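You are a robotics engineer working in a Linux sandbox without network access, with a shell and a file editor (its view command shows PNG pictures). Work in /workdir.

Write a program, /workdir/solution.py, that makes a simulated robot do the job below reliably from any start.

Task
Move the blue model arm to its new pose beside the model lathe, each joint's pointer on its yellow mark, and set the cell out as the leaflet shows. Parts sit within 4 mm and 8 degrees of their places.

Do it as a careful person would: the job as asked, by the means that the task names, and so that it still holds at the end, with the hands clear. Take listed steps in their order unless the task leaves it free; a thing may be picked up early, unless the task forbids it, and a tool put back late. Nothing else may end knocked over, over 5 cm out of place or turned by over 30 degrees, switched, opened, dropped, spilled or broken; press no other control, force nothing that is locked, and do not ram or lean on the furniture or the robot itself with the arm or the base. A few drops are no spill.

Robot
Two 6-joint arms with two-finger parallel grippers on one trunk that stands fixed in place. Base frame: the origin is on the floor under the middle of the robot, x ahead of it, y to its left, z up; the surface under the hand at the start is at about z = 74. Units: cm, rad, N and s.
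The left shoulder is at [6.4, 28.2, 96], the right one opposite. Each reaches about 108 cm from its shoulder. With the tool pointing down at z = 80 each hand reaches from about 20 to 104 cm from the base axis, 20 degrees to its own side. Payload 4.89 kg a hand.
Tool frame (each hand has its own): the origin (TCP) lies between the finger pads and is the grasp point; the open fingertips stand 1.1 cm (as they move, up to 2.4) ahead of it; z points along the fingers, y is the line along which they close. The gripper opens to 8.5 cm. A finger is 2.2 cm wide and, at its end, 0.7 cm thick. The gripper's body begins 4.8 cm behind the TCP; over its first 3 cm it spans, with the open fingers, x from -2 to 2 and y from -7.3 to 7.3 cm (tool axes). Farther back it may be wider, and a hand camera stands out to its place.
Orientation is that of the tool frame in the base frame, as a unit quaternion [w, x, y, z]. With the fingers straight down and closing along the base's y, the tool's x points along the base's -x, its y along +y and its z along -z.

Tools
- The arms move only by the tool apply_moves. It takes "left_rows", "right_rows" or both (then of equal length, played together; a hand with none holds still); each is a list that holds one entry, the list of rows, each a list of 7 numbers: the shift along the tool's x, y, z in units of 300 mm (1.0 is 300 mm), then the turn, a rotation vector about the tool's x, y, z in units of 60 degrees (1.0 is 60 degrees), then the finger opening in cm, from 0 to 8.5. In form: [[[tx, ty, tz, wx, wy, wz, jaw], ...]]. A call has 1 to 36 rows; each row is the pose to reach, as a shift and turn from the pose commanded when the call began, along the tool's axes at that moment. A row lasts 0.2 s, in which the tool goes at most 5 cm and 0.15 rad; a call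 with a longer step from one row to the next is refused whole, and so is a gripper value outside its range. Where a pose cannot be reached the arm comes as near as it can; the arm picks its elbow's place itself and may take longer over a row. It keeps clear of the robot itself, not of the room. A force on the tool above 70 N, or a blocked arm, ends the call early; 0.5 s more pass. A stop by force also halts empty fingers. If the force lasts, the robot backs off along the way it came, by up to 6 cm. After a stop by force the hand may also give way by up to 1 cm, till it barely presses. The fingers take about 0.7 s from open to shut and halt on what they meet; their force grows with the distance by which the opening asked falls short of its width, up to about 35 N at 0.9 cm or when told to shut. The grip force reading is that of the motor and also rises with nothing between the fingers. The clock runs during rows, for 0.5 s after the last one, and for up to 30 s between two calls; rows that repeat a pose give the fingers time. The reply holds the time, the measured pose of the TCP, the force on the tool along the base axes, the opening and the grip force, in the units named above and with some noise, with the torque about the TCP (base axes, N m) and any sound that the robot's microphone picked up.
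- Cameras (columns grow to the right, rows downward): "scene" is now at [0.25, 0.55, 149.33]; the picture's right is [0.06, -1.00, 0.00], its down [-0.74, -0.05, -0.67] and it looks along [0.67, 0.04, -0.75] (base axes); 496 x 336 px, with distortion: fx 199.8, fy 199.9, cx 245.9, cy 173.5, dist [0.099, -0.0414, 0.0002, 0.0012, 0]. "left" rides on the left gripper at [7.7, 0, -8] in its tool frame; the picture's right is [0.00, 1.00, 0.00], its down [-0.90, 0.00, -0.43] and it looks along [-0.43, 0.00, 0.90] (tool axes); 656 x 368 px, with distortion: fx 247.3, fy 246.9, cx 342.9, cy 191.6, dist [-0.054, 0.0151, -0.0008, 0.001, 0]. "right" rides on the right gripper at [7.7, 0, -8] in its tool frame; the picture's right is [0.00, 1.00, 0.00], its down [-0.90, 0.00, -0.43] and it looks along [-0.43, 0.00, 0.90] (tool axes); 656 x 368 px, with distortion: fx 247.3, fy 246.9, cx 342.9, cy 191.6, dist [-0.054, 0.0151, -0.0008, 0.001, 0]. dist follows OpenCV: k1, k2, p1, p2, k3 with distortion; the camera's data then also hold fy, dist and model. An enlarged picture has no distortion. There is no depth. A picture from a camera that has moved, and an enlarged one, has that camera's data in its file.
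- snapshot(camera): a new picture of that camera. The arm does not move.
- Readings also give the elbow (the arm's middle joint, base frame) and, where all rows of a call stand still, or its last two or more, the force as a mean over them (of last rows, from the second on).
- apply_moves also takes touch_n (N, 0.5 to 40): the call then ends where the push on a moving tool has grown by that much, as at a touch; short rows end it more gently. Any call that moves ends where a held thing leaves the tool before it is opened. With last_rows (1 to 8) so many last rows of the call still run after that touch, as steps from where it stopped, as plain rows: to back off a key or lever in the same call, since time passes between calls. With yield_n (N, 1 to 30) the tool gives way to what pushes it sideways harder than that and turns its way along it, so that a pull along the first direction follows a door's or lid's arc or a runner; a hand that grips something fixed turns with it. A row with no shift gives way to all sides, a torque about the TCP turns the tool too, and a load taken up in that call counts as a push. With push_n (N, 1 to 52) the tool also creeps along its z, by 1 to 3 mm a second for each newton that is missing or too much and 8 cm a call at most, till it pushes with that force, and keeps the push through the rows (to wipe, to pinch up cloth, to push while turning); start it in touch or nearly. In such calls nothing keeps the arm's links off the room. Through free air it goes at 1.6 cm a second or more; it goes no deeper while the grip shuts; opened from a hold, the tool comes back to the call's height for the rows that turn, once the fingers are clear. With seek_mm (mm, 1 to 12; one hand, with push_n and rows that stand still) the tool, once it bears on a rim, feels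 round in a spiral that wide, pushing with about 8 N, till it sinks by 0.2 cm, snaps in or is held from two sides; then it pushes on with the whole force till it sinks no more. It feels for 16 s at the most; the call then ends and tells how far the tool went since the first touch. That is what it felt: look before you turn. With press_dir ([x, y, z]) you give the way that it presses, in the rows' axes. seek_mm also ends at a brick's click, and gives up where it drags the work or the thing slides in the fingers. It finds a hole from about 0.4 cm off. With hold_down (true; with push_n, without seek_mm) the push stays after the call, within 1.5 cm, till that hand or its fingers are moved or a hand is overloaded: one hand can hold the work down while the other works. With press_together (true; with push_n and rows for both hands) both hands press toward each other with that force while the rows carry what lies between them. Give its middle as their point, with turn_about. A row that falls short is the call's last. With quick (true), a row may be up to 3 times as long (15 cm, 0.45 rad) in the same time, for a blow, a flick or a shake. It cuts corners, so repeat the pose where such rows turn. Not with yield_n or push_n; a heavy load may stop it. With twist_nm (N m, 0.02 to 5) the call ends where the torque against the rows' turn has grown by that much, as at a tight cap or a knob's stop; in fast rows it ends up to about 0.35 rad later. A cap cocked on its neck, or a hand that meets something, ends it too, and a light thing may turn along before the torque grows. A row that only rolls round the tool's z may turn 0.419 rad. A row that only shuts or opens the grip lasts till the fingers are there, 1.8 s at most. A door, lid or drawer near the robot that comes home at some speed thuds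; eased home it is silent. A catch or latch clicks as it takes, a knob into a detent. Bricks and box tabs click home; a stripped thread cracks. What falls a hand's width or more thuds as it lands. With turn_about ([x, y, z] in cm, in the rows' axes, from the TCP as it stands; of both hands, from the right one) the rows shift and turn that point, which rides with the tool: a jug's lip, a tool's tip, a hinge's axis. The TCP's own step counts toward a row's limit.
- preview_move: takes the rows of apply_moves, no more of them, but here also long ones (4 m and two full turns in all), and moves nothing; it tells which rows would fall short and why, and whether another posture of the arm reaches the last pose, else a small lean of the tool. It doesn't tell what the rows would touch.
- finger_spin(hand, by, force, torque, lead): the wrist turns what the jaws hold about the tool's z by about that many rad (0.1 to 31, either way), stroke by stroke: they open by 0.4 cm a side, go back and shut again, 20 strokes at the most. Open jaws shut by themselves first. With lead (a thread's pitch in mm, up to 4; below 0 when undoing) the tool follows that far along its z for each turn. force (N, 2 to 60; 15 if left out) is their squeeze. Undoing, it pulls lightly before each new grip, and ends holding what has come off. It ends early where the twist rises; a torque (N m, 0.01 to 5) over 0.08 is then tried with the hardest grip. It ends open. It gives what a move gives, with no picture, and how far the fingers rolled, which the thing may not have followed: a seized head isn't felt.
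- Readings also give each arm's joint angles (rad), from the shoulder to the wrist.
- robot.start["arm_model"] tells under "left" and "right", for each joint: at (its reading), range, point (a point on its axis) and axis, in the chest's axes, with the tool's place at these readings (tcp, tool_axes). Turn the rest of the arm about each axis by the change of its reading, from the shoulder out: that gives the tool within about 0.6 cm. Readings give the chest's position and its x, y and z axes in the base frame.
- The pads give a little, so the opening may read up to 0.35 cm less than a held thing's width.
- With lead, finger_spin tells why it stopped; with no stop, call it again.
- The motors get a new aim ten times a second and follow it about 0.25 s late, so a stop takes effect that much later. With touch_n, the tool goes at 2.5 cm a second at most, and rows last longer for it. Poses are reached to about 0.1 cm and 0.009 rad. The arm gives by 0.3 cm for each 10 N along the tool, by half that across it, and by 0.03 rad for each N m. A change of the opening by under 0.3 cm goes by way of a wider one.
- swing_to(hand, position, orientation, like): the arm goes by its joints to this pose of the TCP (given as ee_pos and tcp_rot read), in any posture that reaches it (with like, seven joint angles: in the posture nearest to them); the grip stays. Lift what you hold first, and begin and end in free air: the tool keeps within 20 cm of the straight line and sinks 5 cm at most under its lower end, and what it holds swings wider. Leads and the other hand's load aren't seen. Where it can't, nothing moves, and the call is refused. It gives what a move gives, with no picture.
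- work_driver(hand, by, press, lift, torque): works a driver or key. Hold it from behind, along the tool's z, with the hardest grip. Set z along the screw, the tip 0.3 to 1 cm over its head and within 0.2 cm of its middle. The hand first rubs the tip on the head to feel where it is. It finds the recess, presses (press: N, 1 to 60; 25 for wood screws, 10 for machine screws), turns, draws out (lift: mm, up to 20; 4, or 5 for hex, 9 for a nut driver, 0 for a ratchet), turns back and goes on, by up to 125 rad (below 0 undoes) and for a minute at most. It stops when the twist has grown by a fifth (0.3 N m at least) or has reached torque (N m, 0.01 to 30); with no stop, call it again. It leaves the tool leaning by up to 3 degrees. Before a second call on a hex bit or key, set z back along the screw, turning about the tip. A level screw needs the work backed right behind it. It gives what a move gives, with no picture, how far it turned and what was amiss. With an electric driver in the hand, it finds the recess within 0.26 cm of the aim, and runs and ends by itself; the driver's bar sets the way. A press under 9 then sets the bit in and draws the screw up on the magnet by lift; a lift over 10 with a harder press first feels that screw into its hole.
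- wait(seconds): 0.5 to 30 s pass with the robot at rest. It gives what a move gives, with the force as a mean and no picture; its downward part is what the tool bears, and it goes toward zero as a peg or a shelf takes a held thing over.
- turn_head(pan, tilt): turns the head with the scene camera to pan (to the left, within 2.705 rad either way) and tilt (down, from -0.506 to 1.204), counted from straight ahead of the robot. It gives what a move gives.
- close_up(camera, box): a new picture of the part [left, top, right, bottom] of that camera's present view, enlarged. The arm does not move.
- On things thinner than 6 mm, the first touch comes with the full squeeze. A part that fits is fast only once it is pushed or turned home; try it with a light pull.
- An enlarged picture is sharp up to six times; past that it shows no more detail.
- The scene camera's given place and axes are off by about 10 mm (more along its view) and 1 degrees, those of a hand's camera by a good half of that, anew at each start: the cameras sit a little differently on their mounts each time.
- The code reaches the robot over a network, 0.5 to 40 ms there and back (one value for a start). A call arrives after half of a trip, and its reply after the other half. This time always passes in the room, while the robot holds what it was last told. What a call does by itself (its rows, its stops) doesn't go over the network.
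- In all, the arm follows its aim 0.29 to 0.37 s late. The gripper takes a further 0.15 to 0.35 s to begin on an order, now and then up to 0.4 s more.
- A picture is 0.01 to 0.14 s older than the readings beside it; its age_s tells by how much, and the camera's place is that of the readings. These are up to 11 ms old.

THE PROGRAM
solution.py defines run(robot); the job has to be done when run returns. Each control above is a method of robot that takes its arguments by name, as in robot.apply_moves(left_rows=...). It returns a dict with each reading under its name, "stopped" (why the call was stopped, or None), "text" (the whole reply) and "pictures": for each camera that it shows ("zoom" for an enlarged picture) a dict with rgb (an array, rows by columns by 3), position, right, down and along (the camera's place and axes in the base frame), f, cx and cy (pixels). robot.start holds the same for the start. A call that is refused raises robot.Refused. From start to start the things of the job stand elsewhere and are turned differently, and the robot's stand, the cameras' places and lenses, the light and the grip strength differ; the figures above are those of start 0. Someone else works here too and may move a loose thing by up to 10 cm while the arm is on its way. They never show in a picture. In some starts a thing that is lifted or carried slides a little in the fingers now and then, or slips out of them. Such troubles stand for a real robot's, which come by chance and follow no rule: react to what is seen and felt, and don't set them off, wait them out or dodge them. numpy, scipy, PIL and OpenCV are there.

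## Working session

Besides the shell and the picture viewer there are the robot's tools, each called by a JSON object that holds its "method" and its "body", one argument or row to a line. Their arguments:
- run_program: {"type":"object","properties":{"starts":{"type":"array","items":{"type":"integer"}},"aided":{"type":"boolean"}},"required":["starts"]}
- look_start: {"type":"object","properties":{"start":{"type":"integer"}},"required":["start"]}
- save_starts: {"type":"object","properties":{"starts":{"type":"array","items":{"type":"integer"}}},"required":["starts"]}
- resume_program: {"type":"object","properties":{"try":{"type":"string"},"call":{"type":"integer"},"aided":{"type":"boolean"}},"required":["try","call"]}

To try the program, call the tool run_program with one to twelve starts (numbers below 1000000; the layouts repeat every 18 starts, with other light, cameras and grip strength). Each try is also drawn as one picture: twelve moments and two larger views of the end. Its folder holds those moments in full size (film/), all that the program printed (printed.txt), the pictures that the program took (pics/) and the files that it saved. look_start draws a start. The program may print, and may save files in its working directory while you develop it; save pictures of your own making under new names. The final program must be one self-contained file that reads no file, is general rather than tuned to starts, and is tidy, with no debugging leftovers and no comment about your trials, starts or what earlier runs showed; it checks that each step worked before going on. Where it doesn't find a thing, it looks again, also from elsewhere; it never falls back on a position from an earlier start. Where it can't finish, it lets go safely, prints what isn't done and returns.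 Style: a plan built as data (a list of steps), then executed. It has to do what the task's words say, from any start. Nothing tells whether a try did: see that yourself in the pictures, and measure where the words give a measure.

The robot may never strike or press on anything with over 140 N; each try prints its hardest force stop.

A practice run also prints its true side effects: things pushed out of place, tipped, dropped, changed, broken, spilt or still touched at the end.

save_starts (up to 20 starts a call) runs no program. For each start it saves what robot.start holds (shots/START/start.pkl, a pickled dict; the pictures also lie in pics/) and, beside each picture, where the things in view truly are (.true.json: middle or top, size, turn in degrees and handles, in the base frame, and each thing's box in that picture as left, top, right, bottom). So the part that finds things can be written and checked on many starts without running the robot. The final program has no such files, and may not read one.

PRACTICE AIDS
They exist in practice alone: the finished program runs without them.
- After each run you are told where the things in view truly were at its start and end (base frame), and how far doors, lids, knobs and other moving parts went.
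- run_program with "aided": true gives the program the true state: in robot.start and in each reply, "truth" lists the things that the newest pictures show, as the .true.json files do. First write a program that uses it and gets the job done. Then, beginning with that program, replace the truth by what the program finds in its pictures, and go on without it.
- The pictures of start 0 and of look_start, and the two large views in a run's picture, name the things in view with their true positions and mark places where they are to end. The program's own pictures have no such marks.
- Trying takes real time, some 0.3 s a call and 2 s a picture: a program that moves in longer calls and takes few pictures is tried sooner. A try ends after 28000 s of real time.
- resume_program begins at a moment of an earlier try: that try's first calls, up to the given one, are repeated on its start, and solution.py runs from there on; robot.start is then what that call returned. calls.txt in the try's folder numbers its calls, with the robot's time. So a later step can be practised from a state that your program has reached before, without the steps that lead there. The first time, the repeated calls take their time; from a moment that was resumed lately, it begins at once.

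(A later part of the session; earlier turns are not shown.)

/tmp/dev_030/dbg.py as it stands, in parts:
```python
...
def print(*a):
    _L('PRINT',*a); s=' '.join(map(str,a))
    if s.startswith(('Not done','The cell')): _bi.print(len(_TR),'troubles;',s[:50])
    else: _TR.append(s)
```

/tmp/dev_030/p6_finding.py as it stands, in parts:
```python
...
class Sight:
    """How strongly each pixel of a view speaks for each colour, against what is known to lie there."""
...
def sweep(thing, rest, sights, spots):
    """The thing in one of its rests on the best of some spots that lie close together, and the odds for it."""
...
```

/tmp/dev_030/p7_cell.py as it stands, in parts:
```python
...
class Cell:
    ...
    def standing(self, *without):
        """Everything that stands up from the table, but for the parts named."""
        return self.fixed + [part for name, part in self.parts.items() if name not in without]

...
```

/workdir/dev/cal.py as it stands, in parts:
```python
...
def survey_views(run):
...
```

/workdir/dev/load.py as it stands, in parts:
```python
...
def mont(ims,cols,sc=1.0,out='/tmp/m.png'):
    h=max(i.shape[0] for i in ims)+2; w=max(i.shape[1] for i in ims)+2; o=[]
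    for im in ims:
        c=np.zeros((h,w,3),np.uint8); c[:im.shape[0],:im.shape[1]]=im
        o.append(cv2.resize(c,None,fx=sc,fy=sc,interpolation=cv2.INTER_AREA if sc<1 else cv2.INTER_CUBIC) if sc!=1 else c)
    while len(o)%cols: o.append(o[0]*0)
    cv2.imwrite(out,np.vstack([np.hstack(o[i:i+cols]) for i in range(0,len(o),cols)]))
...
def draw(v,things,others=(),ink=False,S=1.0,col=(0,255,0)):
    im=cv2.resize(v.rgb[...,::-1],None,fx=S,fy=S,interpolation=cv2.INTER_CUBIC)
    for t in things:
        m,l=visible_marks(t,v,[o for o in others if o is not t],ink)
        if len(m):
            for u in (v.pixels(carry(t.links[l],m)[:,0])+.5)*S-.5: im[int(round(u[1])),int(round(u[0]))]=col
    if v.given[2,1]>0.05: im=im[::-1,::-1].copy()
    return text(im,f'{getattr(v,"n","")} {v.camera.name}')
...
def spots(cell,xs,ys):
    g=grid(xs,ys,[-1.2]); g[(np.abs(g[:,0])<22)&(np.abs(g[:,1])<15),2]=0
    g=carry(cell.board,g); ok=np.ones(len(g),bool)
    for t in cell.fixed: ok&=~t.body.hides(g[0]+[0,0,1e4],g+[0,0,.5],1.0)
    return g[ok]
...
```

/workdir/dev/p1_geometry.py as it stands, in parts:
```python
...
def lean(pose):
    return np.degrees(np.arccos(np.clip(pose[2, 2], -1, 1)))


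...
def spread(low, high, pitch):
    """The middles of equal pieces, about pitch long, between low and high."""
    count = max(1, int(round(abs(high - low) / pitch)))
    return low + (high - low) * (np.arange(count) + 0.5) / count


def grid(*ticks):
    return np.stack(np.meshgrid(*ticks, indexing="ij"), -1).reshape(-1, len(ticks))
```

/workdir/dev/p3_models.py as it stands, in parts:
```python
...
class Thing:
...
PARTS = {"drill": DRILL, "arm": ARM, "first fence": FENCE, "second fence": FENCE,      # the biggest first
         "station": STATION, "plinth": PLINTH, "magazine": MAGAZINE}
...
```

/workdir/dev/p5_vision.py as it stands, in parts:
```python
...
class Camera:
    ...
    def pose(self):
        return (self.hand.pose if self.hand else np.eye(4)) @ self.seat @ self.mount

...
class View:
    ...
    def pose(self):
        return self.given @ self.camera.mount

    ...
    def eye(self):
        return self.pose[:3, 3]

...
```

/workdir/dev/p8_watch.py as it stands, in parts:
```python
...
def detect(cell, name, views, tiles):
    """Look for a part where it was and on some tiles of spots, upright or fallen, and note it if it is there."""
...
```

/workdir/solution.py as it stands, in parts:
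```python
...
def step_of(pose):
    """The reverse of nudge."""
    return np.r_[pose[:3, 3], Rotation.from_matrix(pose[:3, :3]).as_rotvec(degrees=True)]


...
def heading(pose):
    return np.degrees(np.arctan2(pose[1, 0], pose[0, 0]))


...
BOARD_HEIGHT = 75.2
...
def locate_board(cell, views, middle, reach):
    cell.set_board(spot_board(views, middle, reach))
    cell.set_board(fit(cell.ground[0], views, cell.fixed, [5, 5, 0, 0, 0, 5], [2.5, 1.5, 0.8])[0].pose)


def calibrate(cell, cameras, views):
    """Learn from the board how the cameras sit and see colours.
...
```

View /tmp/m.png

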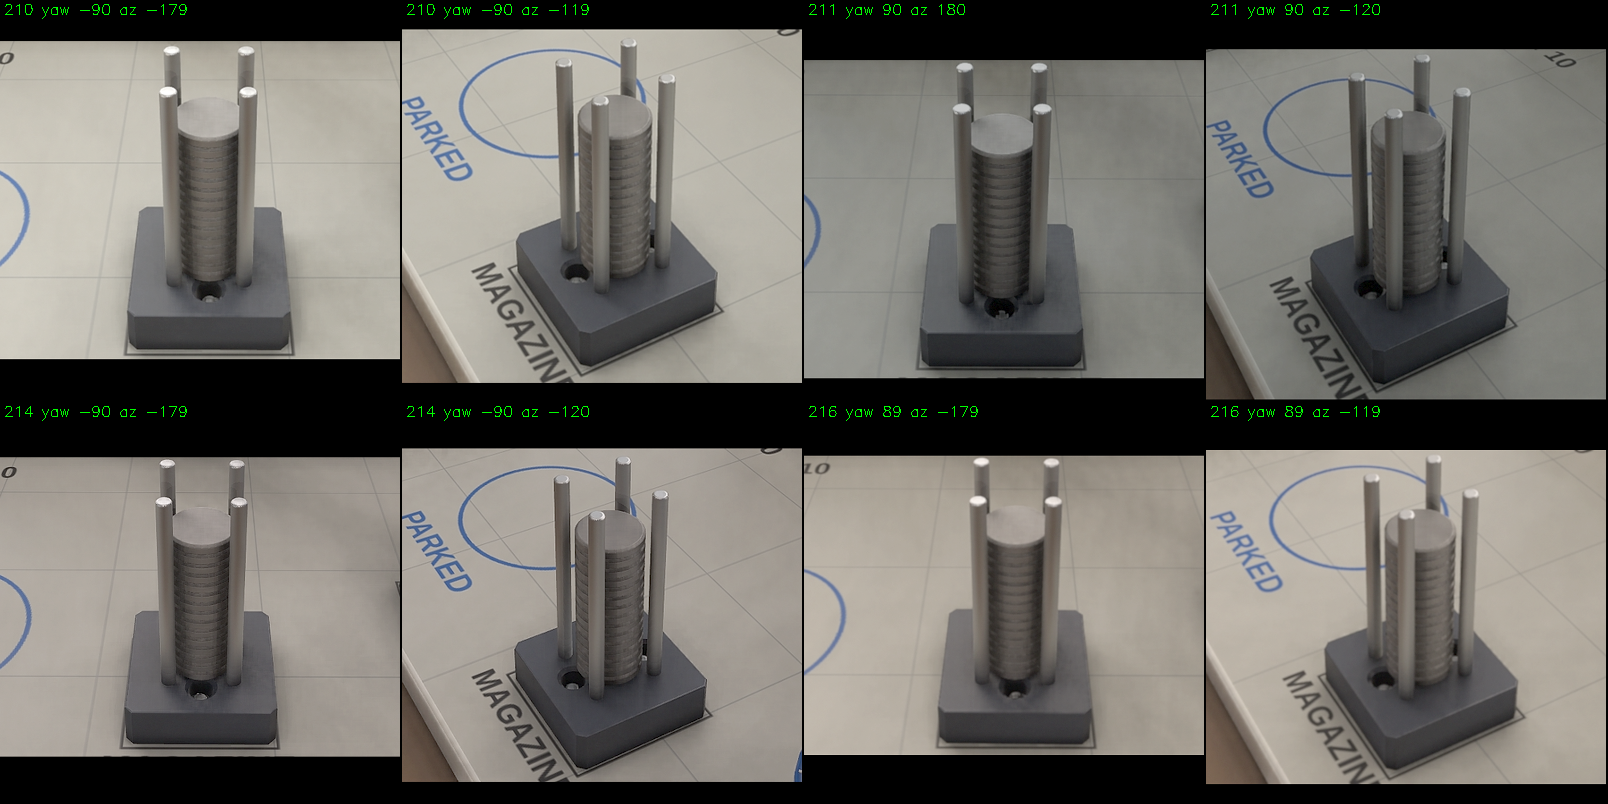

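{"method": "run_program", "body": {
  "starts": [222,223,224,225,226,227,228,229,230,231,232,233]
}}

```text
start 222: the program ran to its end; ended at 1088 s after 556 calls; force stops 0; side effects: none; picture: runs/034_start222/film.png
truly, at the start (base frame, cm): model plinth middle [45.5, -46.1, 75.6], turned -91.0 degrees; model station middle [75.5, -41.7, 77.9], turned 66.0 degrees; model drilling machine middle [72.0, -33.0, 82.2], turned 91.0 degrees; model magazine middle [50.0, 30.3, 77.5], turned -140.0 degrees; model fence middle [57.2, 24.0, 79.0], turned -87.0 degrees; model fence middle [67.2, 32.5, 79.0], turned -94.0 degrees; blue model arm middle [41.5, 5.5, 75.7], turned 80.0 degrees; model forearm middle [38.6, 4.2, 86.9], turned to 60.0 degrees (shut -75.0, open 60.0); model upper arm middle [38.4, 2.1, 85.8], turned to -31.3 degrees (shut -60.0, open 75.0); model wrist middle [40.5, 9.9, 83.5], turned to 15.0 degrees (shut -90.0, open 90.0); model turret middle [40.6, 5.5, 79.6], turned to -0.2 degrees (shut -165.0, open 165.0)
truly, at the end (base frame, cm): model plinth middle [50.5, -12.5, 76.8], turned -90.0 degrees; model station middle [56.5, -20.0, 79.1], turned -90.0 degrees; model drilling machine middle [67.8, -21.5, 83.4], turned -90.0 degrees; model magazine middle [48.5, -3.0, 78.7], turned -90.0 degrees; model fence middle [51.0, -25.5, 80.2], turned -90.0 degrees; model fence middle [51.0, 14.3, 80.2], turned -90.0 degrees; blue model arm middle [50.6, -12.4, 78.5], turned -90.0 degrees
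truly, parts that move: model forearm turns from -75 (shut) to 60 (open) degrees: 60 at the start, 14.6 to 60 on the way, 15.7 at the end; model upper arm turns from -60 (shut) to 75 (open) degrees: -31.3 at the start, -31.4 to 30.7 on the way, 30.4 at the end; model wrist turns from -90 (shut) to 90 (open) degrees: 15 at the start, -48.3 to 15.1 on the way, -44.8 at the end; model turret turns from -165 (shut) to 165 (open) degrees: -0.2 at the start, -0.2 to 135.1 on the way, 135 at the end
The cell is set out.

start 223: the program ran to its end; ended at 1190 s after 579 calls; force stops 0; side effects: none; picture: runs/034_start223/film.png
truly, at the start (base frame, cm): model plinth middle [74.6, -37.1, 75.6], turned 171.0 degrees; model station middle [66.6, -49.0, 77.9], turned -123.0 degrees; model drilling machine middle [88.0, -39.2, 82.2], turned 91.0 degrees; model magazine middle [84.1, 24.9, 77.5], turned -29.0 degrees; model fence middle [66.6, 20.7, 79.0], turned -97.0 degrees; model fence middle [83.0, 33.6, 79.0], turned -63.0 degrees; blue model arm middle [61.5, 30.5, 75.1], turned 89.0 degrees; model upper arm middle [61.5, 27.0, 85.6], turned to -32.0 degrees (shut -60.0, open 75.0); model forearm middle [61.5, 29.1, 86.7], turned to 60.0 degrees (shut -75.0, open 60.0); model wrist middle [61.6, 34.9, 82.9], turned to 15.3 degrees (shut -90.0, open 90.0); model turret middle [61.5, 30.5, 79.1], turned to -0.0 degrees (shut -165.0, open 165.0)
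truly, at the end (base frame, cm): model plinth middle [60.5, -12.5, 76.8], turned -90.0 degrees; model station middle [66.5, -20.0, 79.1], turned -90.0 degrees; model drilling machine middle [77.8, -21.5, 83.4], turned -90.0 degrees; model magazine middle [58.5, -3.0, 78.7], turned -90.0 degrees; model fence middle [61.0, -25.5, 80.2], turned -90.0 degrees; model fence middle [61.0, 14.3, 80.2], turned -90.0 degrees; blue model arm middle [60.4, -12.5, 78.5], turned -90.0 degrees
truly, parts that move: model upper arm turns from -60 (shut) to 75 (open) degrees: -32 at the start, -32.2 to 30.6 on the way, 30.4 at the end; model forearm turns from -75 (shut) to 60 (open) degrees: 60 at the start, 14.4 to 60 on the way, 15.4 at the end; model wrist turns from -90 (shut) to 90 (open) degrees: 15.3 at the start, -46.7 to 15.3 on the way, -44.8 at the end; model turret turns from -165 (shut) to 165 (open) degrees: -0 at the start, -0.8 to 134.9 on the way, 134.9 at the end
The cell is set out.

start 224: the program ran to its end; ended at 1074 s after 517 calls; force stops 0; side effects: none; picture: runs/034_start224/film.png
truly, at the start (base frame, cm): model plinth middle [52.5, -31.2, 75.6], turned -178.0 degrees; model station middle [61.6, -24.8, 77.9], turned -49.0 degrees; model drilling machine middle [73.3, -25.2, 82.2], turned 8.0 degrees; model magazine middle [81.7, 31.5, 77.5], turned 150.0 degrees; model fence middle [57.6, 32.1, 79.0], turned -112.0 degrees; model fence middle [68.0, 45.6, 79.0], turned -96.0 degrees; blue model arm middle [65.9, 5.0, 76.3], turned -165.0 degrees; model forearm middle [67.0, 5.3, 87.9], turned to 60.0 degrees (shut -75.0, open 60.0); model upper arm middle [69.0, 5.9, 86.9], turned to -30.0 degrees (shut -60.0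, open 75.0); model wrist middle [61.4, 3.8, 84.0], turned to 15.0 degrees (shut -90.0, open 90.0); model turret middle [65.9, 5.0, 80.3], turned to 0.0 degrees (shut -165.0, open 165.0)
truly, at the end (base frame, cm): model plinth middle [55.5, -2.5, 76.8], turned -90.0 degrees; model station middle [61.5, -10.0, 79.1], turned -90.0 degrees; model drilling machine middle [72.8, -11.5, 83.4], turned -90.0 degrees; model magazine middle [53.5, 7.0, 78.7], turned 90.0 degrees; model fence middle [56.0, -15.5, 80.2], turned -90.0 degrees; model fence middle [56.0, 24.3, 80.2], turned -90.0 degrees; blue model arm middle [55.5, -2.5, 78.5], turned -90.0 degrees
truly, parts that move: model forearm turns from -75 (shut) to 60 (open) degrees: 60 at the start, 14.4 to 60 on the way, 15.4 at the end; model upper arm turns from -60 (shut) to 75 (open) degrees: -30 at the start, -30.1 to 31.6 on the way, 30.5 at the end; model wrist turns from -90 (shut) to 90 (open) degrees: 15 at the start, -47.8 to 15.1 on the way, -44.8 at the end; model turret turns from -165 (shut) to 165 (open) degrees: 0 at the start, -0.3 to 134.9 on the way, 134.9 at the end
The cell is set out.

start 225: the program ran to its end; ended at 1119 s after 525 calls; force stops 0; side effects: none; picture: runs/034_start225/film.png
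truly, at the start (base frame, cm): model plinth middle [63.2, -40.3, 75.6], turned 147.0 degrees; model station middle [64.3, -24.3, 77.9], turned -148.0 degrees; model drilling machine middle [78.2, -25.6, 82.2], turned 101.0 degrees; model magazine middle [53.8, 32.9, 77.5], turned -97.0 degrees; model fence middle [64.5, 35.3, 79.0], turned -77.0 degrees; model fence middle [64.7, 46.0, 79.0], turned -119.0 degrees; blue model arm middle [60.2, -2.1, 76.3], turned -129.0 degrees; model forearm middle [60.9, -1.2, 87.9], turned to 60.0 degrees (shut -75.0, open 60.0); model upper arm middle [62.2, 0.4, 86.9], turned to -30.0 degrees (shut -60.0, open 75.0); model wrist middle [57.3, -5.7, 84.0], turned to 15.0 degrees (shut -90.0, open 90.0); model turret middle [60.2, -2.1, 80.3], turned to 0.0 degrees (shut -165.0, open 165.0); model leaflet middle [95.9, 5.0, 98.3], turned -90.0 degrees
truly, at the end (base frame, cm): model plinth middle [55.5, -2.5, 76.8], turned -90.0 degrees; model station middle [61.5, -10.0, 79.1], turned -90.0 degrees; model drilling machine middle [72.8, -11.5, 83.4], turned -91.0 degrees; model magazine middle [53.5, 7.0, 78.7], turned -90.0 degrees; model fence middle [56.0, -15.5, 80.2], turned -90.0 degrees; model fence middle [56.0, 24.3, 80.2], turned -90.0 degrees; blue model arm middle [55.5, -2.5, 78.5], turned -90.0 degrees
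truly, parts that move: model forearm turns from -75 (shut) to 60 (open) degrees: 60 at the start, 14.7 to 60 on the way, 15.4 at the end; model upper arm turns from -60 (shut) to 75 (open) degrees: -30 at the start, -30.7 to 31.1 on the way, 30.7 at the end; model wrist turns from -90 (shut) to 90 (open) degrees: 15 at the start, -47.2 to 15.2 on the way, -44.8 at the end; model turret turns from -165 (shut) to 165 (open) degrees: 0 at the start, -0.5 to 134.8 on the way, 134.8 at the end
set the plinth on its pegs: the scene camera does not show the magazine where it stood
The cell is set out.

start 226: the program ran to its end; ended at 1030 s after 514 calls; force stops 0; side effects: none; picture: runs/034_start226/film.png
truly, at the start (base frame, cm): model plinth middle [64.5, -28.8, 75.6], turned -29.0 degrees; model station middle [70.6, -18.6, 77.9], turned 104.0 degrees; model drilling machine middle [86.9, -27.8, 82.2], turned -69.0 degrees; model magazine middle [52.1, 43.9, 77.5], turned -156.0 degrees; model fence middle [77.9, 40.9, 79.0], turned -102.0 degrees; model fence middle [66.0, 39.5, 79.0], turned -117.0 degrees; blue model arm middle [66.4, 18.1, 76.3], turned 87.0 degrees; model forearm middle [66.3, 16.9, 87.9], turned to 60.0 degrees (shut -75.0, open 60.0); model upper arm middle [66.2, 14.8, 86.9], turned to -30.0 degrees (shut -60.0, open 75.0); model wrist middle [66.6, 22.6, 84.0], turned to 15.0 degrees (shut -90.0, open 90.0); model turret middle [66.4, 18.1, 80.3], turned to 0.0 degrees (shut -165.0, open 165.0)
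truly, at the end (base frame, cm): model plinth middle [60.5, 2.5, 76.8], turned -90.0 degrees; model station middle [66.5, -5.0, 79.1], turned -90.0 degrees; model drilling machine middle [77.8, -6.5, 83.4], turned -90.0 degrees; model magazine middle [58.5, 12.0, 78.7], turned 90.0 degrees; model fence middle [61.0, 29.3, 80.2], turned -90.0 degrees; model fence middle [61.0, -10.5, 80.2], turned -90.0 degrees; blue model arm middle [60.5, 2.5, 78.5], turned -90.0 degrees
truly, parts that move: model forearm turns from -75 (shut) to 60 (open) degrees: 60 at the start, 14.7 to 60 on the way, 15.6 at the end; model upper arm turns from -60 (shut) to 75 (open) degrees: -30 at the start, -41.4 to 30.8 on the way, 30.4 at the end; model wrist turns from -90 (shut) to 90 (open) degrees: 15 at the start, -47.9 to 16.2 on the way, -44.8 at the end; model turret turns from -165 (shut) to 165 (open) degrees: 0 at the start, -0.5 to 135.3 on the way, 135.1 at the end
The cell is set out.

start 227: the program ran to its end; ended at 1112 s after 531 calls; force stops 0; side effects: none; picture: runs/034_start227/film.png
truly, at the start (base frame, cm): model plinth middle [53.6, -32.1, 75.6], turned 73.0 degrees; model station middle [56.4, -22.1, 77.9], turned -84.0 degrees; model drilling machine middle [81.5, -22.5, 82.2], turned -116.0 degrees; model magazine middle [69.5, 52.0, 77.5], turned 43.0 degrees; model fence middle [61.8, 38.3, 79.0], turned -86.0 degrees; model fence middle [56.2, 47.6, 79.0], turned -97.0 degrees; blue model arm middle [61.0, 5.9, 76.3], turned -88.0 degrees; model forearm middle [61.0, 7.1, 87.9], turned to 60.0 degrees (shut -75.0, open 60.0); model upper arm middle [60.9, 9.2, 86.9], turned to -30.0 degrees (shut -60.0, open 75.0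); model wrist middle [61.2, 1.4, 84.0], turned to 15.0 degrees (shut -90.0, open 90.0); model turret middle [61.0, 5.9, 80.3], turned to 0.0 degrees (shut -165.0, open 165.0); model leaflet middle [90.7, 10.2, 98.3], turned -90.0 degrees
truly, at the end (base frame, cm): model plinth middle [50.5, 2.5, 76.8], turned -90.0 degrees; model station middle [56.5, -5.0, 79.1], turned -90.0 degrees; model drilling machine middle [67.8, -6.5, 83.4], turned -90.0 degrees; model magazine middle [48.5, 12.0, 78.7], turned 90.0 degrees; model fence middle [51.0, -10.5, 80.2], turned -90.0 degrees; model fence middle [51.0, 29.3, 80.2], turned -90.0 degrees; blue model arm middle [50.5, 2.6, 78.5], turned -90.0 degrees
truly, parts that move: model forearm turns from -75 (shut) to 60 (open) degrees: 60 at the start, 14.3 to 60 on the way, 15.3 at the end; model upper arm turns from -60 (shut) to 75 (open) degrees: -30 at the start, -30.1 to 31.1 on the way, 30.5 at the end; model wrist turns from -90 (shut) to 90 (open) degrees: 15 at the start, -47.3 to 15.1 on the way, -44.8 at the end; model turret turns from -165 (shut) to 165 (open) degrees: 0 at the start, 0 to 135 on the way, 135 at the end
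set the plinth on its pegs: the plinth stands 5.5 cm and 2 degrees from where it was seen
The cell is set out.

start 228: the program ran to its end; ended at 1224 s after 591 calls; force stops 0; side effects: none; picture: runs/034_start228/film.png
truly, at the start (base frame, cm): model plinth middle [69.8, -35.0, 75.6], turned -22.0 degrees; model station middle [54.8, -35.0, 77.9], turned -71.0 degrees; model drilling machine middle [81.7, -36.8, 82.2], turned 137.0 degrees; model magazine middle [61.2, 24.6, 77.5], turned 17.0 degrees; model fence middle [82.6, 23.3, 79.0], turned -92.0 degrees; model fence middle [58.8, 34.8, 79.0], turned -107.0 degrees; blue model arm middle [51.2, 5.0, 75.1], turned -67.0 degrees; model forearm middle [50.7, 6.3, 86.7], turned to 60.0 degrees (shut -75.0, open 60.0); model upper arm middle [49.9, 8.2, 85.6], turned to -31.9 degrees (shut -60.0, open 75.0); model wrist middle [52.9, 0.9, 82.9], turned to 15.3 degrees (shut -90.0, open 90.0); model turret middle [51.2, 5.0, 79.1], turned to 0.0 degrees (shut -165.0, open 165.0)
truly, at the end (base frame, cm): model plinth middle [60.5, -12.5, 76.8], turned -90.0 degrees; model station middle [66.5, -20.0, 79.1], turned -90.0 degrees; model drilling machine middle [77.8, -21.5, 83.4], turned -90.0 degrees; model magazine middle [58.5, -3.0, 78.7], turned -90.0 degrees; model fence middle [61.0, -25.5, 80.2], turned -90.0 degrees; model fence middle [61.0, 14.3, 80.2], turned -90.0 degrees; blue model arm middle [60.5, -12.5, 78.5], turned -91.0 degrees
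truly, parts that move: model forearm turns from -75 (shut) to 60 (open) degrees: 60 at the start, 14.1 to 60 on the way, 15.5 at the end; model upper arm turns from -60 (shut) to 75 (open) degrees: -31.9 at the start, -46.9 to 31 on the way, 30.3 at the end; model wrist turns from -90 (shut) to 90 (open) degrees: 15.3 at the start, -47.6 to 15.9 on the way, -44.8 at the end; model turret turns from -165 (shut) to 165 (open) degrees: 0 at the start, -5.9 to 135.8 on the way, 135.3 at the end
turn the shoulder and the elbow to their marks: the hand has no room to move the arm
The cell is set out.

start 229: the program ran to its end; ended at 1034 s after 499 calls; force stops 0; side effects: none; picture: runs/034_start229/film.png
truly, at the start (base frame, cm): model plinth middle [41.1, -26.8, 75.6], turned -176.0 degrees; model station middle [60.4, -23.5, 77.9], turned 145.0 degrees; model drilling machine middle [73.0, -32.8, 82.2], turned 76.0 degrees; model magazine middle [43.4, 35.3, 77.5], turned 59.0 degrees; model fence middle [72.2, 31.4, 79.0], turned -119.0 degrees; model fence middle [57.9, 43.3, 79.0], turned -122.0 degrees; blue model arm middle [50.2, 11.3, 76.3], turned 49.0 degrees; model forearm middle [49.5, 10.4, 87.9], turned to 60.0 degrees (shut -75.0, open 60.0); model upper arm middle [48.1, 8.8, 86.9], turned to -30.0 degrees (shut -60.0, open 75.0); model wrist middle [53.2, 14.8, 84.0], turned to 15.0 degrees (shut -90.0, open 90.0); model turret middle [50.2, 11.3, 80.3], turned to 0.0 degrees (shut -165.0, open 165.0); model leaflet middle [90.9, 5.0, 98.3], turned -90.0 degrees
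truly, at the end (base frame, cm): model plinth middle [50.5, -2.5, 76.8], turned -90.0 degrees; model station middle [56.5, -10.0, 79.1], turned -90.0 degrees; model drilling machine middle [67.8, -11.5, 83.4], turned -90.0 degrees; model magazine middle [48.5, 7.0, 78.7], turned 90.0 degrees; model fence middle [51.0, -15.5, 80.2], turned -90.0 degrees; model fence middle [51.0, 24.3, 80.2], turned -90.0 degrees; blue model arm middle [50.6, -2.5, 78.5], turned -90.0 degrees
truly, parts that move: model forearm turns from -75 (shut) to 60 (open) degrees: 60 at the start, 14.9 to 60 on the way, 15.6 at the end; model upper arm turns from -60 (shut) to 75 (open) degrees: -30 at the start, -30.2 to 30.9 on the way, 30.3 at the end; model wrist turns from -90 (shut) to 90 (open) degrees: 15 at the start, -45 to 15.2 on the way, -44.8 at the end; model turret turns from -165 (shut) to 165 (open) degrees: 0 at the start, -0.6 to 134.4 on the way, 134.4 at the end
The cell is set out.

start 230: the program ran to its end; ended at 1151 s after 538 calls; force stops 0; side effects: none; picture: runs/034_start230/film.png
truly, at the start (base frame, cm): model plinth middle [64.5, -40.0, 75.6], turned -52.0 degrees; model station middle [69.9, -29.5, 77.9], turned -178.0 degrees; model drilling machine middle [81.5, -35.8, 82.2], turned -78.0 degrees; model magazine middle [75.9, 44.8, 77.5], turned -104.0 degrees; model fence middle [93.2, 29.2, 79.0], turned -125.0 degrees; model fence middle [78.7, 30.6, 79.0], turned -79.0 degrees; blue model arm middle [80.8, 12.9, 76.3], turned 85.0 degrees; model forearm middle [80.7, 11.8, 87.9], turned to 60.0 degrees (shut -75.0, open 60.0); model upper arm middle [80.6, 9.7, 86.9], turned to -30.0 degrees (shut -60.0, open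 75.0); model wrist middle [81.2, 17.5, 84.0], turned to 15.0 degrees (shut -90.0, open 90.0); model turret middle [80.8, 12.9, 80.3], turned to 0.0 degrees (shut -165.0, open 165.0)
truly, at the end (base frame, cm): model plinth middle [70.5, -7.5, 76.8], turned -90.0 degrees; model station middle [76.5, -15.0, 79.1], turned -90.0 degrees; model drilling machine middle [87.8, -16.5, 83.4], turned -90.0 degrees; model magazine middle [68.5, 2.0, 78.7], turned -90.0 degrees; model fence middle [71.0, 19.3, 80.2], turned -90.0 degrees; model fence middle [71.0, -20.5, 80.2], turned -90.0 degrees; blue model arm middle [70.5, -7.5, 78.5], turned -90.0 degrees
truly, parts that move: model forearm turns from -75 (shut) to 60 (open) degrees: 60 at the start, 14.8 to 60 on the way, 15.6 at the end; model upper arm turns from -60 (shut) to 75 (open) degrees: -30 at the start, -30.3 to 31.2 on the way, 30.6 at the end; model wrist turns from -90 (shut) to 90 (open) degrees: 15 at the start, -46.7 to 15.1 on the way, -44.8 at the end; model turret turns from -165 (shut) to 165 (open) degrees: 0 at the start, -0.4 to 134.8 on the way, 134.8 at the end
set the magazine on its pegs: the magazine stands 5.5 cm and 10 degrees from where it was seen
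The cell is set out.

start 231: the program ran to its end; ended at 385 s after 134 calls; force stops 0; side effects: none; picture: runs/034_start231/film.png
truly, at the start (base frame, cm): model plinth middle [47.5, -30.6, 75.6], turned -161.0 degrees; model station middle [65.3, -32.1, 77.9], turned 1.0 degrees; model drilling machine middle [80.2, -25.4, 82.2], turned 1.0 degrees; model magazine middle [55.9, 36.2, 77.5], turned 17.0 degrees; model fence middle [77.8, 30.5, 79.0], turned -91.0 degrees; model fence middle [66.6, 42.1, 79.0], turned -108.0 degrees; blue model arm middle [65.5, 15.2, 76.3], turned -78.0 degrees; model forearm middle [65.2, 16.3, 87.9], turned to 60.0 degrees (shut -75.0, open 60.0); model upper arm middle [64.8, 18.4, 86.9], turned to -30.0 degrees (shut -60.0, open 75.0); model wrist middle [66.4, 10.7, 84.0], turned to 15.0 degrees (shut -90.0, open 90.0); model turret middle [65.5, 15.2, 80.3], turned to 0.0 degrees (shut -165.0, open 165.0)
truly, at the end (base frame, cm): model plinth middle [47.5, -30.6, 75.6], turned -161.0 degrees; model station middle [65.3, -32.1, 77.9], turned 1.0 degrees; model drilling machine middle [80.2, -25.4, 82.2], turned 1.0 degrees; model magazine middle [55.9, 36.2, 77.5], turned 17.0 degrees; model fence middle [77.8, 30.5, 79.0], turned -91.0 degrees; model fence middle [66.6, 42.1, 79.0], turned -108.0 degrees; blue model arm middle [65.5, 15.2, 76.3], turned -78.0 degrees
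truly, parts that move: model forearm turns from -75 (shut) to 60 (open) degrees: 60 at the start, 60 to 60 on the way, 60 at the end; model upper arm turns from -60 (shut) to 75 (open) degrees: -30 at the start, -30 to -30 on the way, -30 at the end; model wrist turns from -90 (shut) to 90 (open) degrees: 15 at the start, 15 to 15 on the way, 15 at the end; model turret turns from -165 (shut) to 165 (open) degrees: 0 at the start, 0 to 0 on the way, 0 at the end
find the parts: no picture shows the drill or the magazine
find the parts: no picture shows the magazine
find the parts: no picture shows the magazine
Not done: find the parts; set the plinth on its pegs; set the arm on the plinth; read the yellow marks; turn the shoulder and the elbow to their marks; turn the wrist to its mark; swing the arm to the lathe; set the station on its pegs; set the drill on its pegs; set the magazine on its pegs; set the right fence on its pegs; set the left fence on its pegs; look the cell over

start 232: the program ran to its end; ended at 1159 s after 558 calls; force stops 0; side effects: none; picture: runs/034_start232/film.png
truly, at the start (base frame, cm): model plinth middle [50.3, -35.0, 75.6], turned 70.0 degrees; model station middle [62.3, -38.5, 77.9], turned -76.0 degrees; model drilling machine middle [74.5, -34.0, 82.2], turned 71.0 degrees; model magazine middle [71.0, 41.1, 77.5], turned -76.0 degrees; model fence middle [61.6, 27.9, 79.0], turned -74.0 degrees; model fence middle [79.0, 30.2, 79.0], turned -65.0 degrees; blue model arm middle [60.7, -4.5, 76.3], turned -179.0 degrees; model forearm middle [61.8, -4.4, 87.9], turned to 60.0 degrees (shut -75.0, open 60.0); model upper arm middle [64.0, -4.4, 86.9], turned to -30.0 degrees (shut -60.0, open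 75.0); model wrist middle [56.1, -4.5, 84.0], turned to 15.0 degrees (shut -90.0, open 90.0); model turret middle [60.7, -4.5, 80.3], turned to 0.0 degrees (shut -165.0, open 165.0); model leaflet middle [95.9, 0.0, 98.3], turned -90.0 degrees
truly, at the end (base frame, cm): model plinth middle [55.5, -7.5, 76.8], turned -90.0 degrees; model station middle [61.5, -15.0, 79.1], turned -90.0 degrees; model drilling machine middle [72.8, -16.5, 83.4], turned -90.0 degrees; model magazine middle [53.5, 2.0, 78.7], turned -89.0 degrees; model fence middle [56.0, -20.5, 80.2], turned -90.0 degrees; model fence middle [56.0, 19.3, 80.2], turned -90.0 degrees; blue model arm middle [55.5, -7.5, 78.5], turned -90.0 degrees
truly, parts that move: model forearm turns from -75 (shut) to 60 (open) degrees: 60 at the start, 15.3 to 60 on the way, 15.5 at the end; model upper arm turns from -60 (shut) to 75 (open) degrees: -30 at the start, -36.5 to 30.6 on the way, 30.4 at the end; model wrist turns from -90 (shut) to 90 (open) degrees: 15 at the start, -45.7 to 15.2 on the way, -44.8 at the end; model turret turns from -165 (shut) to 165 (open) degrees: 0 at the start, -0.6 to 135.4 on the way, 135.1 at the end
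set the plinth on its pegs: the plinth stands 5.4 cm and 2 degrees from where it was seen
The cell is set out.

start 233: the program ran to its end; ended at 1033 s after 509 calls; force stops 0; side effects: none; picture: runs/034_start233/film.png
truly, at the start (base frame, cm): model plinth middle [55.4, -34.7, 75.6], turned -123.0 degrees; model station middle [62.3, -24.1, 77.9], turned -155.0 degrees; model drilling machine middle [74.1, -36.2, 82.2], turned -164.0 degrees; model magazine middle [54.6, 37.0, 77.5], turned -85.0 degrees; model fence middle [72.7, 33.1, 79.0], turned -102.0 degrees; model fence middle [79.2, 38.5, 79.0], turned -83.0 degrees; blue model arm middle [65.5, 13.1, 76.3], turned 22.0 degrees; model forearm middle [64.4, 12.7, 87.9], turned to 60.0 degrees (shut -75.0, open 60.0); model upper arm middle [62.4, 11.9, 86.9], turned to -30.0 degrees (shut -60.0, open 75.0); model wrist middle [69.7, 14.9, 84.0], turned to 15.0 degrees (shut -90.0, open 90.0); model turret middle [65.5, 13.1, 80.3], turned to 0.0 degrees (shut -165.0, open 165.0)
truly, at the end (base frame, cm): model plinth middle [60.5, -2.5, 76.8], turned -90.0 degrees; model station middle [66.5, -10.0, 79.1], turned -90.0 degrees; model drilling machine middle [77.8, -11.5, 83.4], turned -89.0 degrees; model magazine middle [58.5, 7.0, 78.7], turned -90.0 degrees; model fence middle [61.0, -15.5, 80.2], turned -90.0 degrees; model fence middle [61.0, 24.3, 80.2], turned -90.0 degrees; blue model arm middle [60.5, -2.5, 78.5], turned -90.0 degrees
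truly, parts that move: model forearm turns from -75 (shut) to 60 (open) degrees: 60 at the start, 14.3 to 60 on the way, 15.4 at the end; model upper arm turns from -60 (shut) to 75 (open) degrees: -30 at the start, -30.4 to 31.3 on the way, 30.5 at the end; model wrist turns from -90 (shut) to 90 (open) degrees: 15 at the start, -47.3 to 15.2 on the way, -44.8 at the end; model turret turns from -165 (shut) to 165 (open) degrees: 0 at the start, -0.5 to 134.7 on the way, 134.7 at the end
The cell is set out.
```

```bash
cd /workdir && cp solution.py dev/final_v2.py && cat > /tmp/c3.py <<'EOF'
exec(open('/workdir/dev/cal.py').read().split("if __name__")[0])
cell,views=survey_views('034_start231'); views=views[:18]
cams=[cell.scene,*cell.cameras.values()]
locate_board(cell,views[:1],np.array([70,0,BOARD_HEIGHT]),28); print('rough',cell.board[:2,3],heading(cell.board))
calibrate(cell,cams,views[1:]); print(cell.board[:3,3],heading(cell.board))
for c in cams: print(c.name,step_of(c.mount),c.white,np.exp(c.white)-20)
mont([cv2.resize(draw(v,cell.ground[:1],cell.fixed),None,fx=400/max(v.rgb.shape),fy=400/max(v.rgb.shape))[:280] for v in views[1:]],4)
EOF
python3 /tmp/c3.py
```

```text
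rough [66.063  3.784] -89.45156403545121
[63.962  4.909 75.2  ] -90.00496143279115
scene [ 0.114 -0.054 -1.77  -0.948 -0.857  0.868] [5.155 5.03  4.902] [153.228 132.902 114.545]
left [ 0.181 -0.342 -0.031 -0.034 -0.255 -0.066] [5.087 5.053 4.967] [141.929 136.53  123.666]
right [-0.293 -0.099 -0.839 -0.154  0.232  0.35 ] [5.113 5.064 4.966] [146.137 138.151 123.516]
```

View /tmp/m.png

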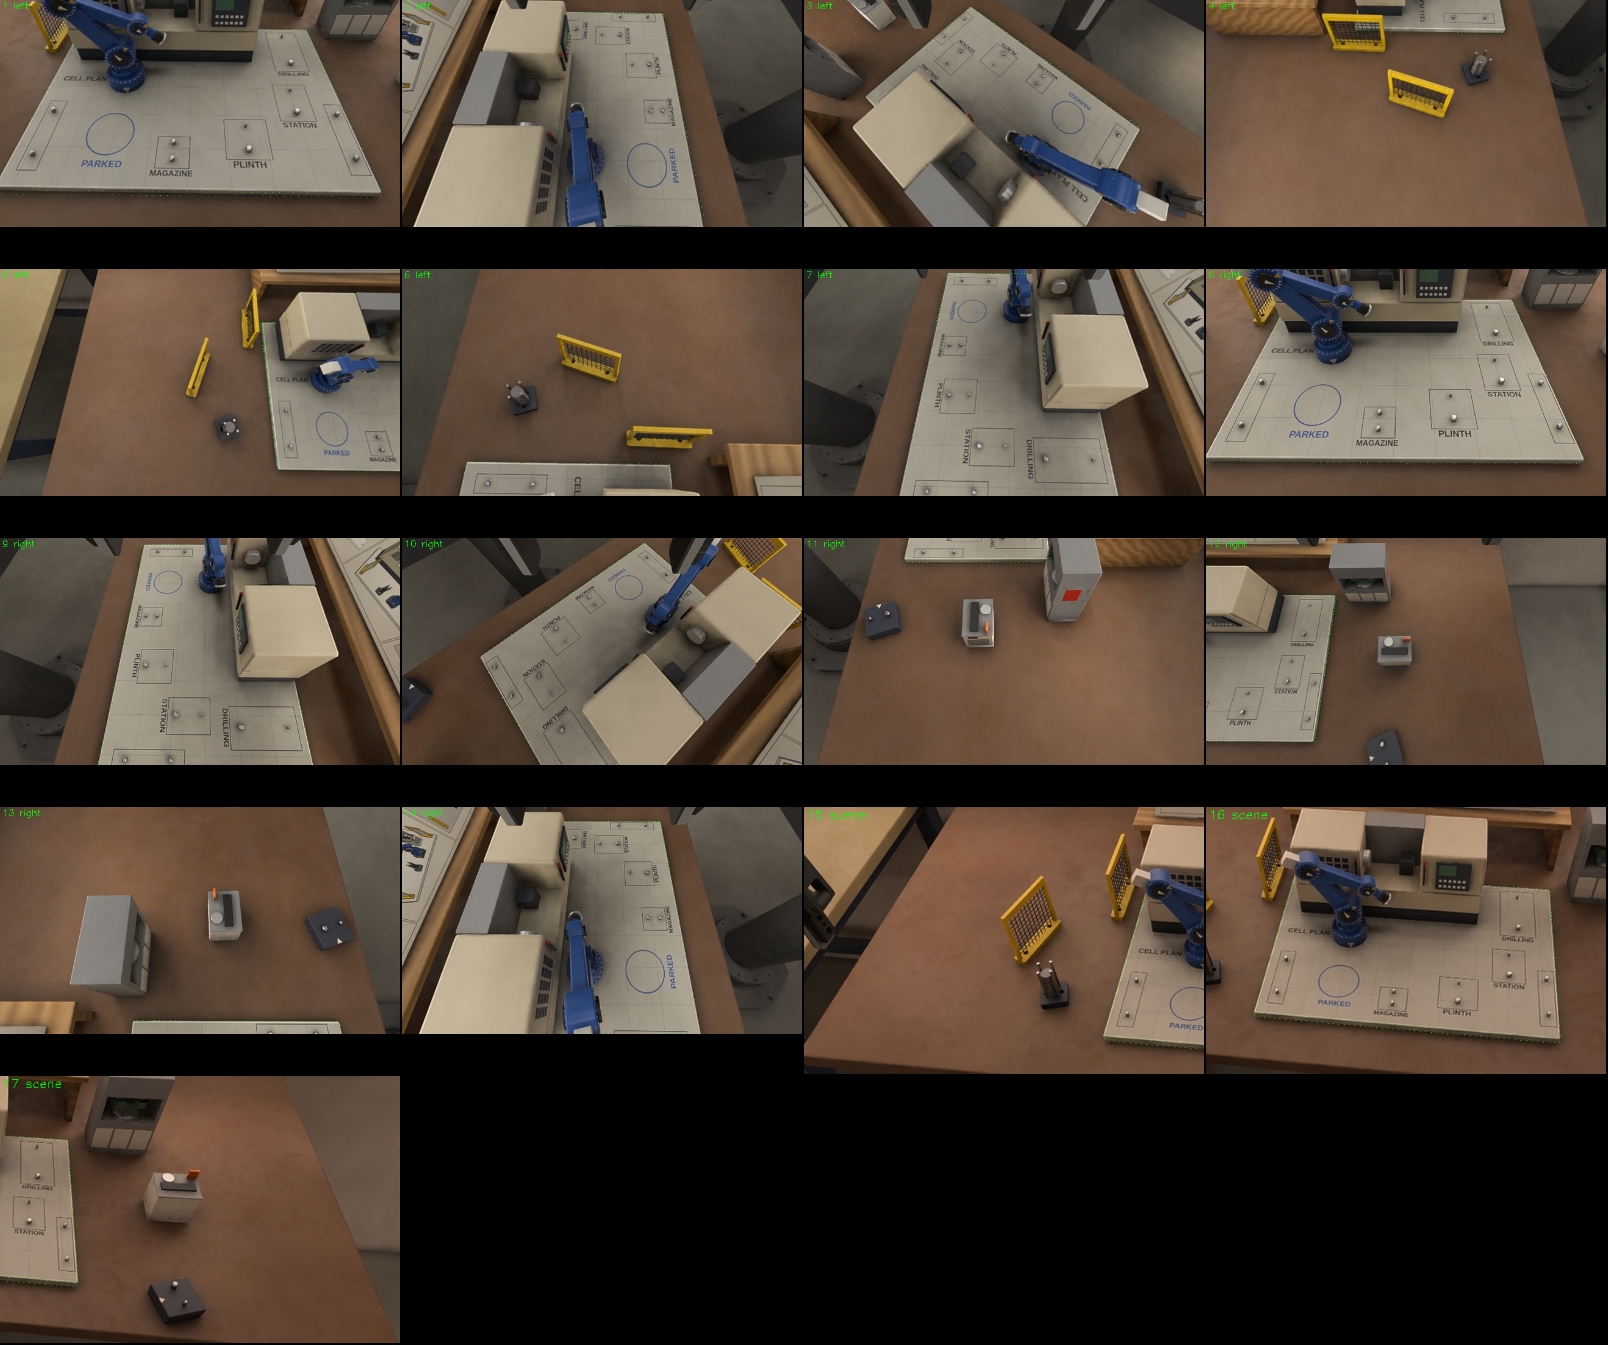

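```bash
cd /workdir && cat > /tmp/c4.py <<'EOF'
exec(open('/workdir/dev/cal.py').read().split("if __name__")[0])
cell,views=survey_views(sys.argv[1]); views=views[:18]
cams=[cell.scene,*cell.cameras.values()]
locate_board(cell,views[:1],np.array([70,0,BOARD_HEIGHT]),28)
calibrate(cell,cams,views[1:]); views=views[1:]
tiles=[cell.spots(x+spread(0,26,1.5),y+spread(0,26,1.5)) for x,y in grid(range(-65,65,26),[-22,4])]
for name in PARTS:
    sought=Thing(PARTS[name],cell.board); sights=[Sight(v,cell.ground,cell.standing(name)) for v in views]
    c=sorted((sweep(sought,np.eye(4),sights,s) for s in tiles),key=itemgetter(0),reverse=True)[:4]
    print(name,[(round(o),t.pose[:2,3].round(1).tolist(),round(heading(t.pose))) for o,t in c if t])
    t=time.process_time(); detect(cell,name,views,tiles); p=cell.parts.get(name)
    print('    ->',None if p is None else (p.pose[:3,3],round(heading(p.pose)),round(lean(p.pose))),name in cell.doubtful,round(time.process_time()-t))
EOF
python3 /tmp/c4.py 034_start231
```

```text
drill [(1332, [81.0, -25.7], 0), (87, [65.7, 12.6], 0)]
    -> (array([ 80.226, -25.441,  74.   ]), 1, 0) False 5
arm [(856, [65.7, 15.6], -75), (272, [65.7, 18.7], -90)]
    -> (array([65.535, 15.115, 75.2  ]), -78, 0) False 15
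first fence [(218, [77.9, 30.9], 90), (204, [67.2, 41.6], 75)]
    -> (array([77.768, 30.363, 74.   ]), 88, 0) False 16
second fence [(204, [67.2, 41.6], 75), (103, [68.7, 41.6], 75)]
    -> (array([66.731, 41.94 , 74.   ]), 71, 0) False 3
station [(294, [64.1, -31.8], 15), (110, [65.7, -34.9], 0)]
    -> (array([ 65.293, -32.145,  74.   ]), 1, 0) False 4
plinth [(256, [47.3, -30.3], 15), (29, [56.5, 37.0], 15), (29, [68.7, 14.1], 15)]
    -> (array([ 47.504, -30.652,  74.   ]), -161, 0) False 2
magazine [(93, [56.5, 35.5], 45), (37, [68.7, 15.6], 45), (18, [67.2, 12.6], 60)]
    -> (array([56.004, 36.152, 74.   ]), 16, 0) False 5
```

```bash
cd /workdir && cat dev/dbg.py dev/tail.py; cat /tmp/hook.py; cat runs/034_start231/calls.txt | awk 'NR>32' | grep -v apply | awk '{printf "%s:%s ", $1,$2}'
```

```text
# ================= dev hooks (not part of the final program)
import functools as _ft, pickle as _pk, base64 as _b64, time as _tm
_TN={'model plinth':PLINTH,'model station':STATION,'model drilling machine':DRILL,'model magazine':MAGAZINE,'model fence':FENCE,'blue model arm':ARM}
_DEPTH=[0]; _CELL=[None]; _CK={}
def _f(x): return np.array2string(np.asarray(x,float),precision=2,suppress_small=True,separator=' ',max_line_width=300)
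def _L(*a): log(f"{SPY.n:4d} t{_CELL[0].link.readings.get('clock',0):6.1f} c{_tm.process_time():5.0f} "+'  '*_DEPTH[0],*a)
def _err(t):
    L=_CELL[0].link.readings.get('truth')
    if not L: return ''
    J={u['name']:u['now'] for u in L if 'now' in u}; best=None
    for u in L:
        if _TN.get(u['name']) is t.model:
            P=shift(*u['centre'][:2],u['foot_top_z'][0])@turn('z',u['yaw'])
            for k in range(t.model.same):
                e=np.r_[(t.pose-P)[:3,3],wrap(heading(t.pose)-u['yaw']-360*k/t.model.same)]
                if best is None or norm(e[:3])+abs(e[3])/100<norm(best[0][:3])+abs(best[0][3])/100: best=(e,u['tilt'])
    if best is None: return 'no truth'
    s=f"ERR {_f(best[0])} true tilt {best[1]}"
    if t.model is ARM: s+=' trueJ '+_f([J.get('model '+k,np.nan) for k in ('turret','upper arm','forearm','wrist')])
    return s
def _th(t):
    if t is None: return 'None'
    p=_CELL[0].on_board(t.pose)
    return f"{t.model.name} {_f(p[:3,3])} yaw {heading(p):.1f} lean {lean(p):.1f} "+(_f(t.angles) if t.model is ARM else '')+' '+_err(t)
def _short(a):
    if isinstance(a,Hand): return a.side
    if isinstance(a,Model): return a.name
    if isinstance(a,(str,int,float,tuple)): return str(a)
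    if isinstance(a,Carry): return f"[{a.name} {a.hand.side} g{PARTS[a.name].grasps.index(a.grasp)} to {_f(_CELL[0].on_board(a.goal)[:3,3])} {heading(_CELL[0].on_board(a.goal)):.0f} cost {a.cost:.1f}]"
    if isinstance(a,list) and a and isinstance(a[0],int): return str(a)
    return ''
def _hook(name,after=None,quiet=False):
    f=globals()[name]
    @_ft.wraps(f)
    def g(*a,**k):
        if not quiet: _L('>',name,*[s for s in map(_short,a) if s])
        _DEPTH[0]+=1
        try: r=f(*a,**k)
        except Trouble as t:
            _L('TROUBLE in',name,t) if not getattr(t,'said',0) else None; t.said=1; raise
        finally: _DEPTH[0]-=1
        if after: _L('<',name,after(r,*a,**k))
        return r
    globals()[name]=g
    for s in PLAN:
        if s.act is f: s.act=g
_hook('survey',lambda r,c:''.join('\n      '+n+' '+_th(t) for n,t in c.parts.items())+f'\n      board {_f(c.board[:3,3])} {heading(c.board):.2f} missing {c.missing} doubtful {c.doubtful}')
_hook('credit',lambda r,t,counts,s:f"{r>0} sup {support(counts):.2f} n {counts[...,0].sum():.0f} fill {_f(likeness(t,s,t.links[None])[:,0])}",True)
_hook('examine',lambda r,c,h,n,*a:_th(c.parts[n])+f' seated {c.seated.get(n)} doubtful {n in c.doubtful}')
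_hook('track',lambda r,*a:_th(r),True)
_hook('next_carry',lambda r,*a:_short(r),True)
_hook('grip',lambda r,c,h,*a:f'gap {h.gap:.2f}')
_hook('follow_load',lambda r,*a:'SLID' if r else 'same',True)
_hook('read_dial',lambda r,a,j,*b:f'{j} {r}',True)
_hook('joint_path',lambda r,*a:_f(r).replace('\n','') if r else None,True)
_hook('best_lead',lambda r,c,h,G,p:G.index(r) if r else None,True)
_hook('set_down',lambda r,c,h,g:f'off goal {_f(step_of(inverse(g)@c.parts[h.holds].pose))}')
for _n in 'find_missing review release perform set_out let_go read_marks steady_base turn_joints lead free_base check_all carry_over'.split(): _hook(_n)
_send=Hand.send
def _send2(s,poses,**o):
    r=_send(s,poses,**o); R=s.link.readings
    heard=[l.strip() for l in R['text'].splitlines() if 'heard' in l]
    if o or not r or heard or norm(s.force)>6 or s.holds:
        _L('send',s.side,len(poses),{k:v for k,v in o.items() if k!='press_dir'},r,'miss',_f((s.pose-poses[-1])[:3,3]),f'{apart(s.pose,poses[-1])[1]:.1f}','F',_f(s.force),f'gap {s.gap:.2f}',R['stopped'] or '',*heard)
    return r
Hand.send=_send2
_ALLG=[g for m in (PLINTH,ARM,STATION,DRILL,MAGAZINE,FENCE) for g in m.grasps]+BASE_GRASPS+FOREARM_GRASPS+HAND_GRASPS
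def _save(c):
    d={k:(v.copy() if hasattr(v,'copy') else v) for k,v in vars(c).items() if k not in('link','hands','scene','cameras','ground','fixed','pegs','lowest','highest','parts','tried','chance')}
    d['parts']={n:(t.pose,t.angles) for n,t in c.parts.items()}
    d['cams']=[{k:v for k,v in vars(m).items() if k not in('link','hand')} for m in (c.scene,*c.cameras.values())]
    d['hands']=[{**{k:v for k,v in vars(h).items() if k!='link'},'grasp':_ALLG.index(h.grasp) if h.grasp in _ALLG else None} for h in c.hands]
    _CK[SPY.n]=d; _pk.dump(_CK,open('ck.pkl','wb'))
_init=Cell.__init__
def _init2(c,robot):
    _CELL[0]=c
    if 'RESUME' not in globals(): return _init(c,robot)
    d=_pk.loads(_b64.b64decode(RESUME))
    robot.start=dict(robot.start); robot.start['pictures']={n:dict(f=1,cx=1,cy=1,rgb=np.zeros((2,2,3)),position=[0,0,0],right=[1,0,0],down=[0,1,0],along=[0,0,1]) for n in('scene','left','right')}
    _init(c,robot)
    for m,v in zip((c.scene,*c.cameras.values()),d.pop('cams')): vars(m).update(v)
    for h,v in zip(c.hands,d.pop('hands')): vars(h).update(v); h.grasp=None if v['grasp'] is None else _ALLG[v['grasp']]
    c.parts={n:Thing(PARTS[n],*v) for n,v in d.pop('parts').items()}
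    vars(c).update(d); c.set_board(c.board)
Cell.__init__=_init2
class _Stop(BaseException): pass
_att0=attempt
def attempt(c,aim,act):
    def a(c):
        try: act(c)
        except Trouble: raise
        except Exception:
            log(_tb.format_exc()); __import__('sys').stdout.write('EXCEPTION '+_tb.format_exc().splitlines()[-1][:100]+'\n'); raise
    return _att0(c,aim,a)
for _s in PLAN:
    def _act(c,f=_s.act,s=_s):
        if c.calibrated: _save(c)
        if globals().get('STOP_AT') and STOP_AT in s.aim: raise _Stop
        _L('=== STEP',s.aim); f(c)
    _s.act=_act
_run0=run
def run(robot):
    try: _run0(robot)
    except _Stop: pass
import builtins as _bi
_TR=[]
def print(*a):
    _L('PRINT',*a); s=' '.join(map(str,a))
    if s.startswith(('Not done','The cell')): _bi.print(len(_TR),'troubles;',s[:50])
    else: _TR.append(s)

# ================= dev harness (not part of the final program)
import pickle as _pickle, time as _time, traceback as _tb
_LOG = open("log.txt", "w"); _REC = open("rec.pkl", "wb"); _T0 = _time.time()
def log(*a): _LOG.write(' '.join(map(str, a)) + '\n'); _LOG.flush()
class _Spy:
    def __init__(s, robot):
        s._r = robot; s.start = robot.start; s.Refused = robot.Refused; s.n = 0; s.truth = {}
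        _pickle.dump(("start", {}, dict(robot.start)), _REC)
    def __getattr__(s, name):
        f = getattr(s._r, name)
        def call(**kw):
            r = f(**kw); s.n += 1; _pickle.dump((name, kw, dict(r)), _REC); _REC.flush()
            return r
        return call
_run = run
def run(robot):
    np.set_printoptions(suppress=True, linewidth=220, precision=2)
    spy = _Spy(robot); globals()["SPY"] = spy
    try: _run(spy)
    except Exception:
        log(_tb.format_exc()); __import__('sys').stdout.write('EXCEPTION ' + _tb.format_exc().splitlines()[-1][:100] + '\n')
    finally: log("real", round(_time.time() - _T0), "cpu", round(_time.process_time()))

import os as _os
if _os.urandom(1)[0]%2:
    for _g in FENCE.grasps[26:32]: _g.merit+=4
33:85.0 34:85.0 35:85.0 37:120.7 39:125.8 41:129.2 43:134.5 45:139.6 47:144.7 49:149.4 52:161.0 54:166.1 56:169.5 58:174.8 60:179.9 62:185.0 64:189.7 66:196.2 67:196.2 68:196.2 70:216.7 72:221.8 74:225.3 76:230.6 78:235.7 80:240.8 82:245.5 85:257.6 87:262.7 89:266.2 91:271.4 93:276.5 95:281.6 97:286.3 99:293.0 100:293.0 101:293.0 103:309.4 105:314.5 107:318.0 109:323.2 111:328.3 113:333.4 115:338.1 118:349.9 120:354.9 122:358.4 124:363.7 126:368.8 128:373.8 130:378.5 132:385.2 133:385.2 134:385.2 
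```

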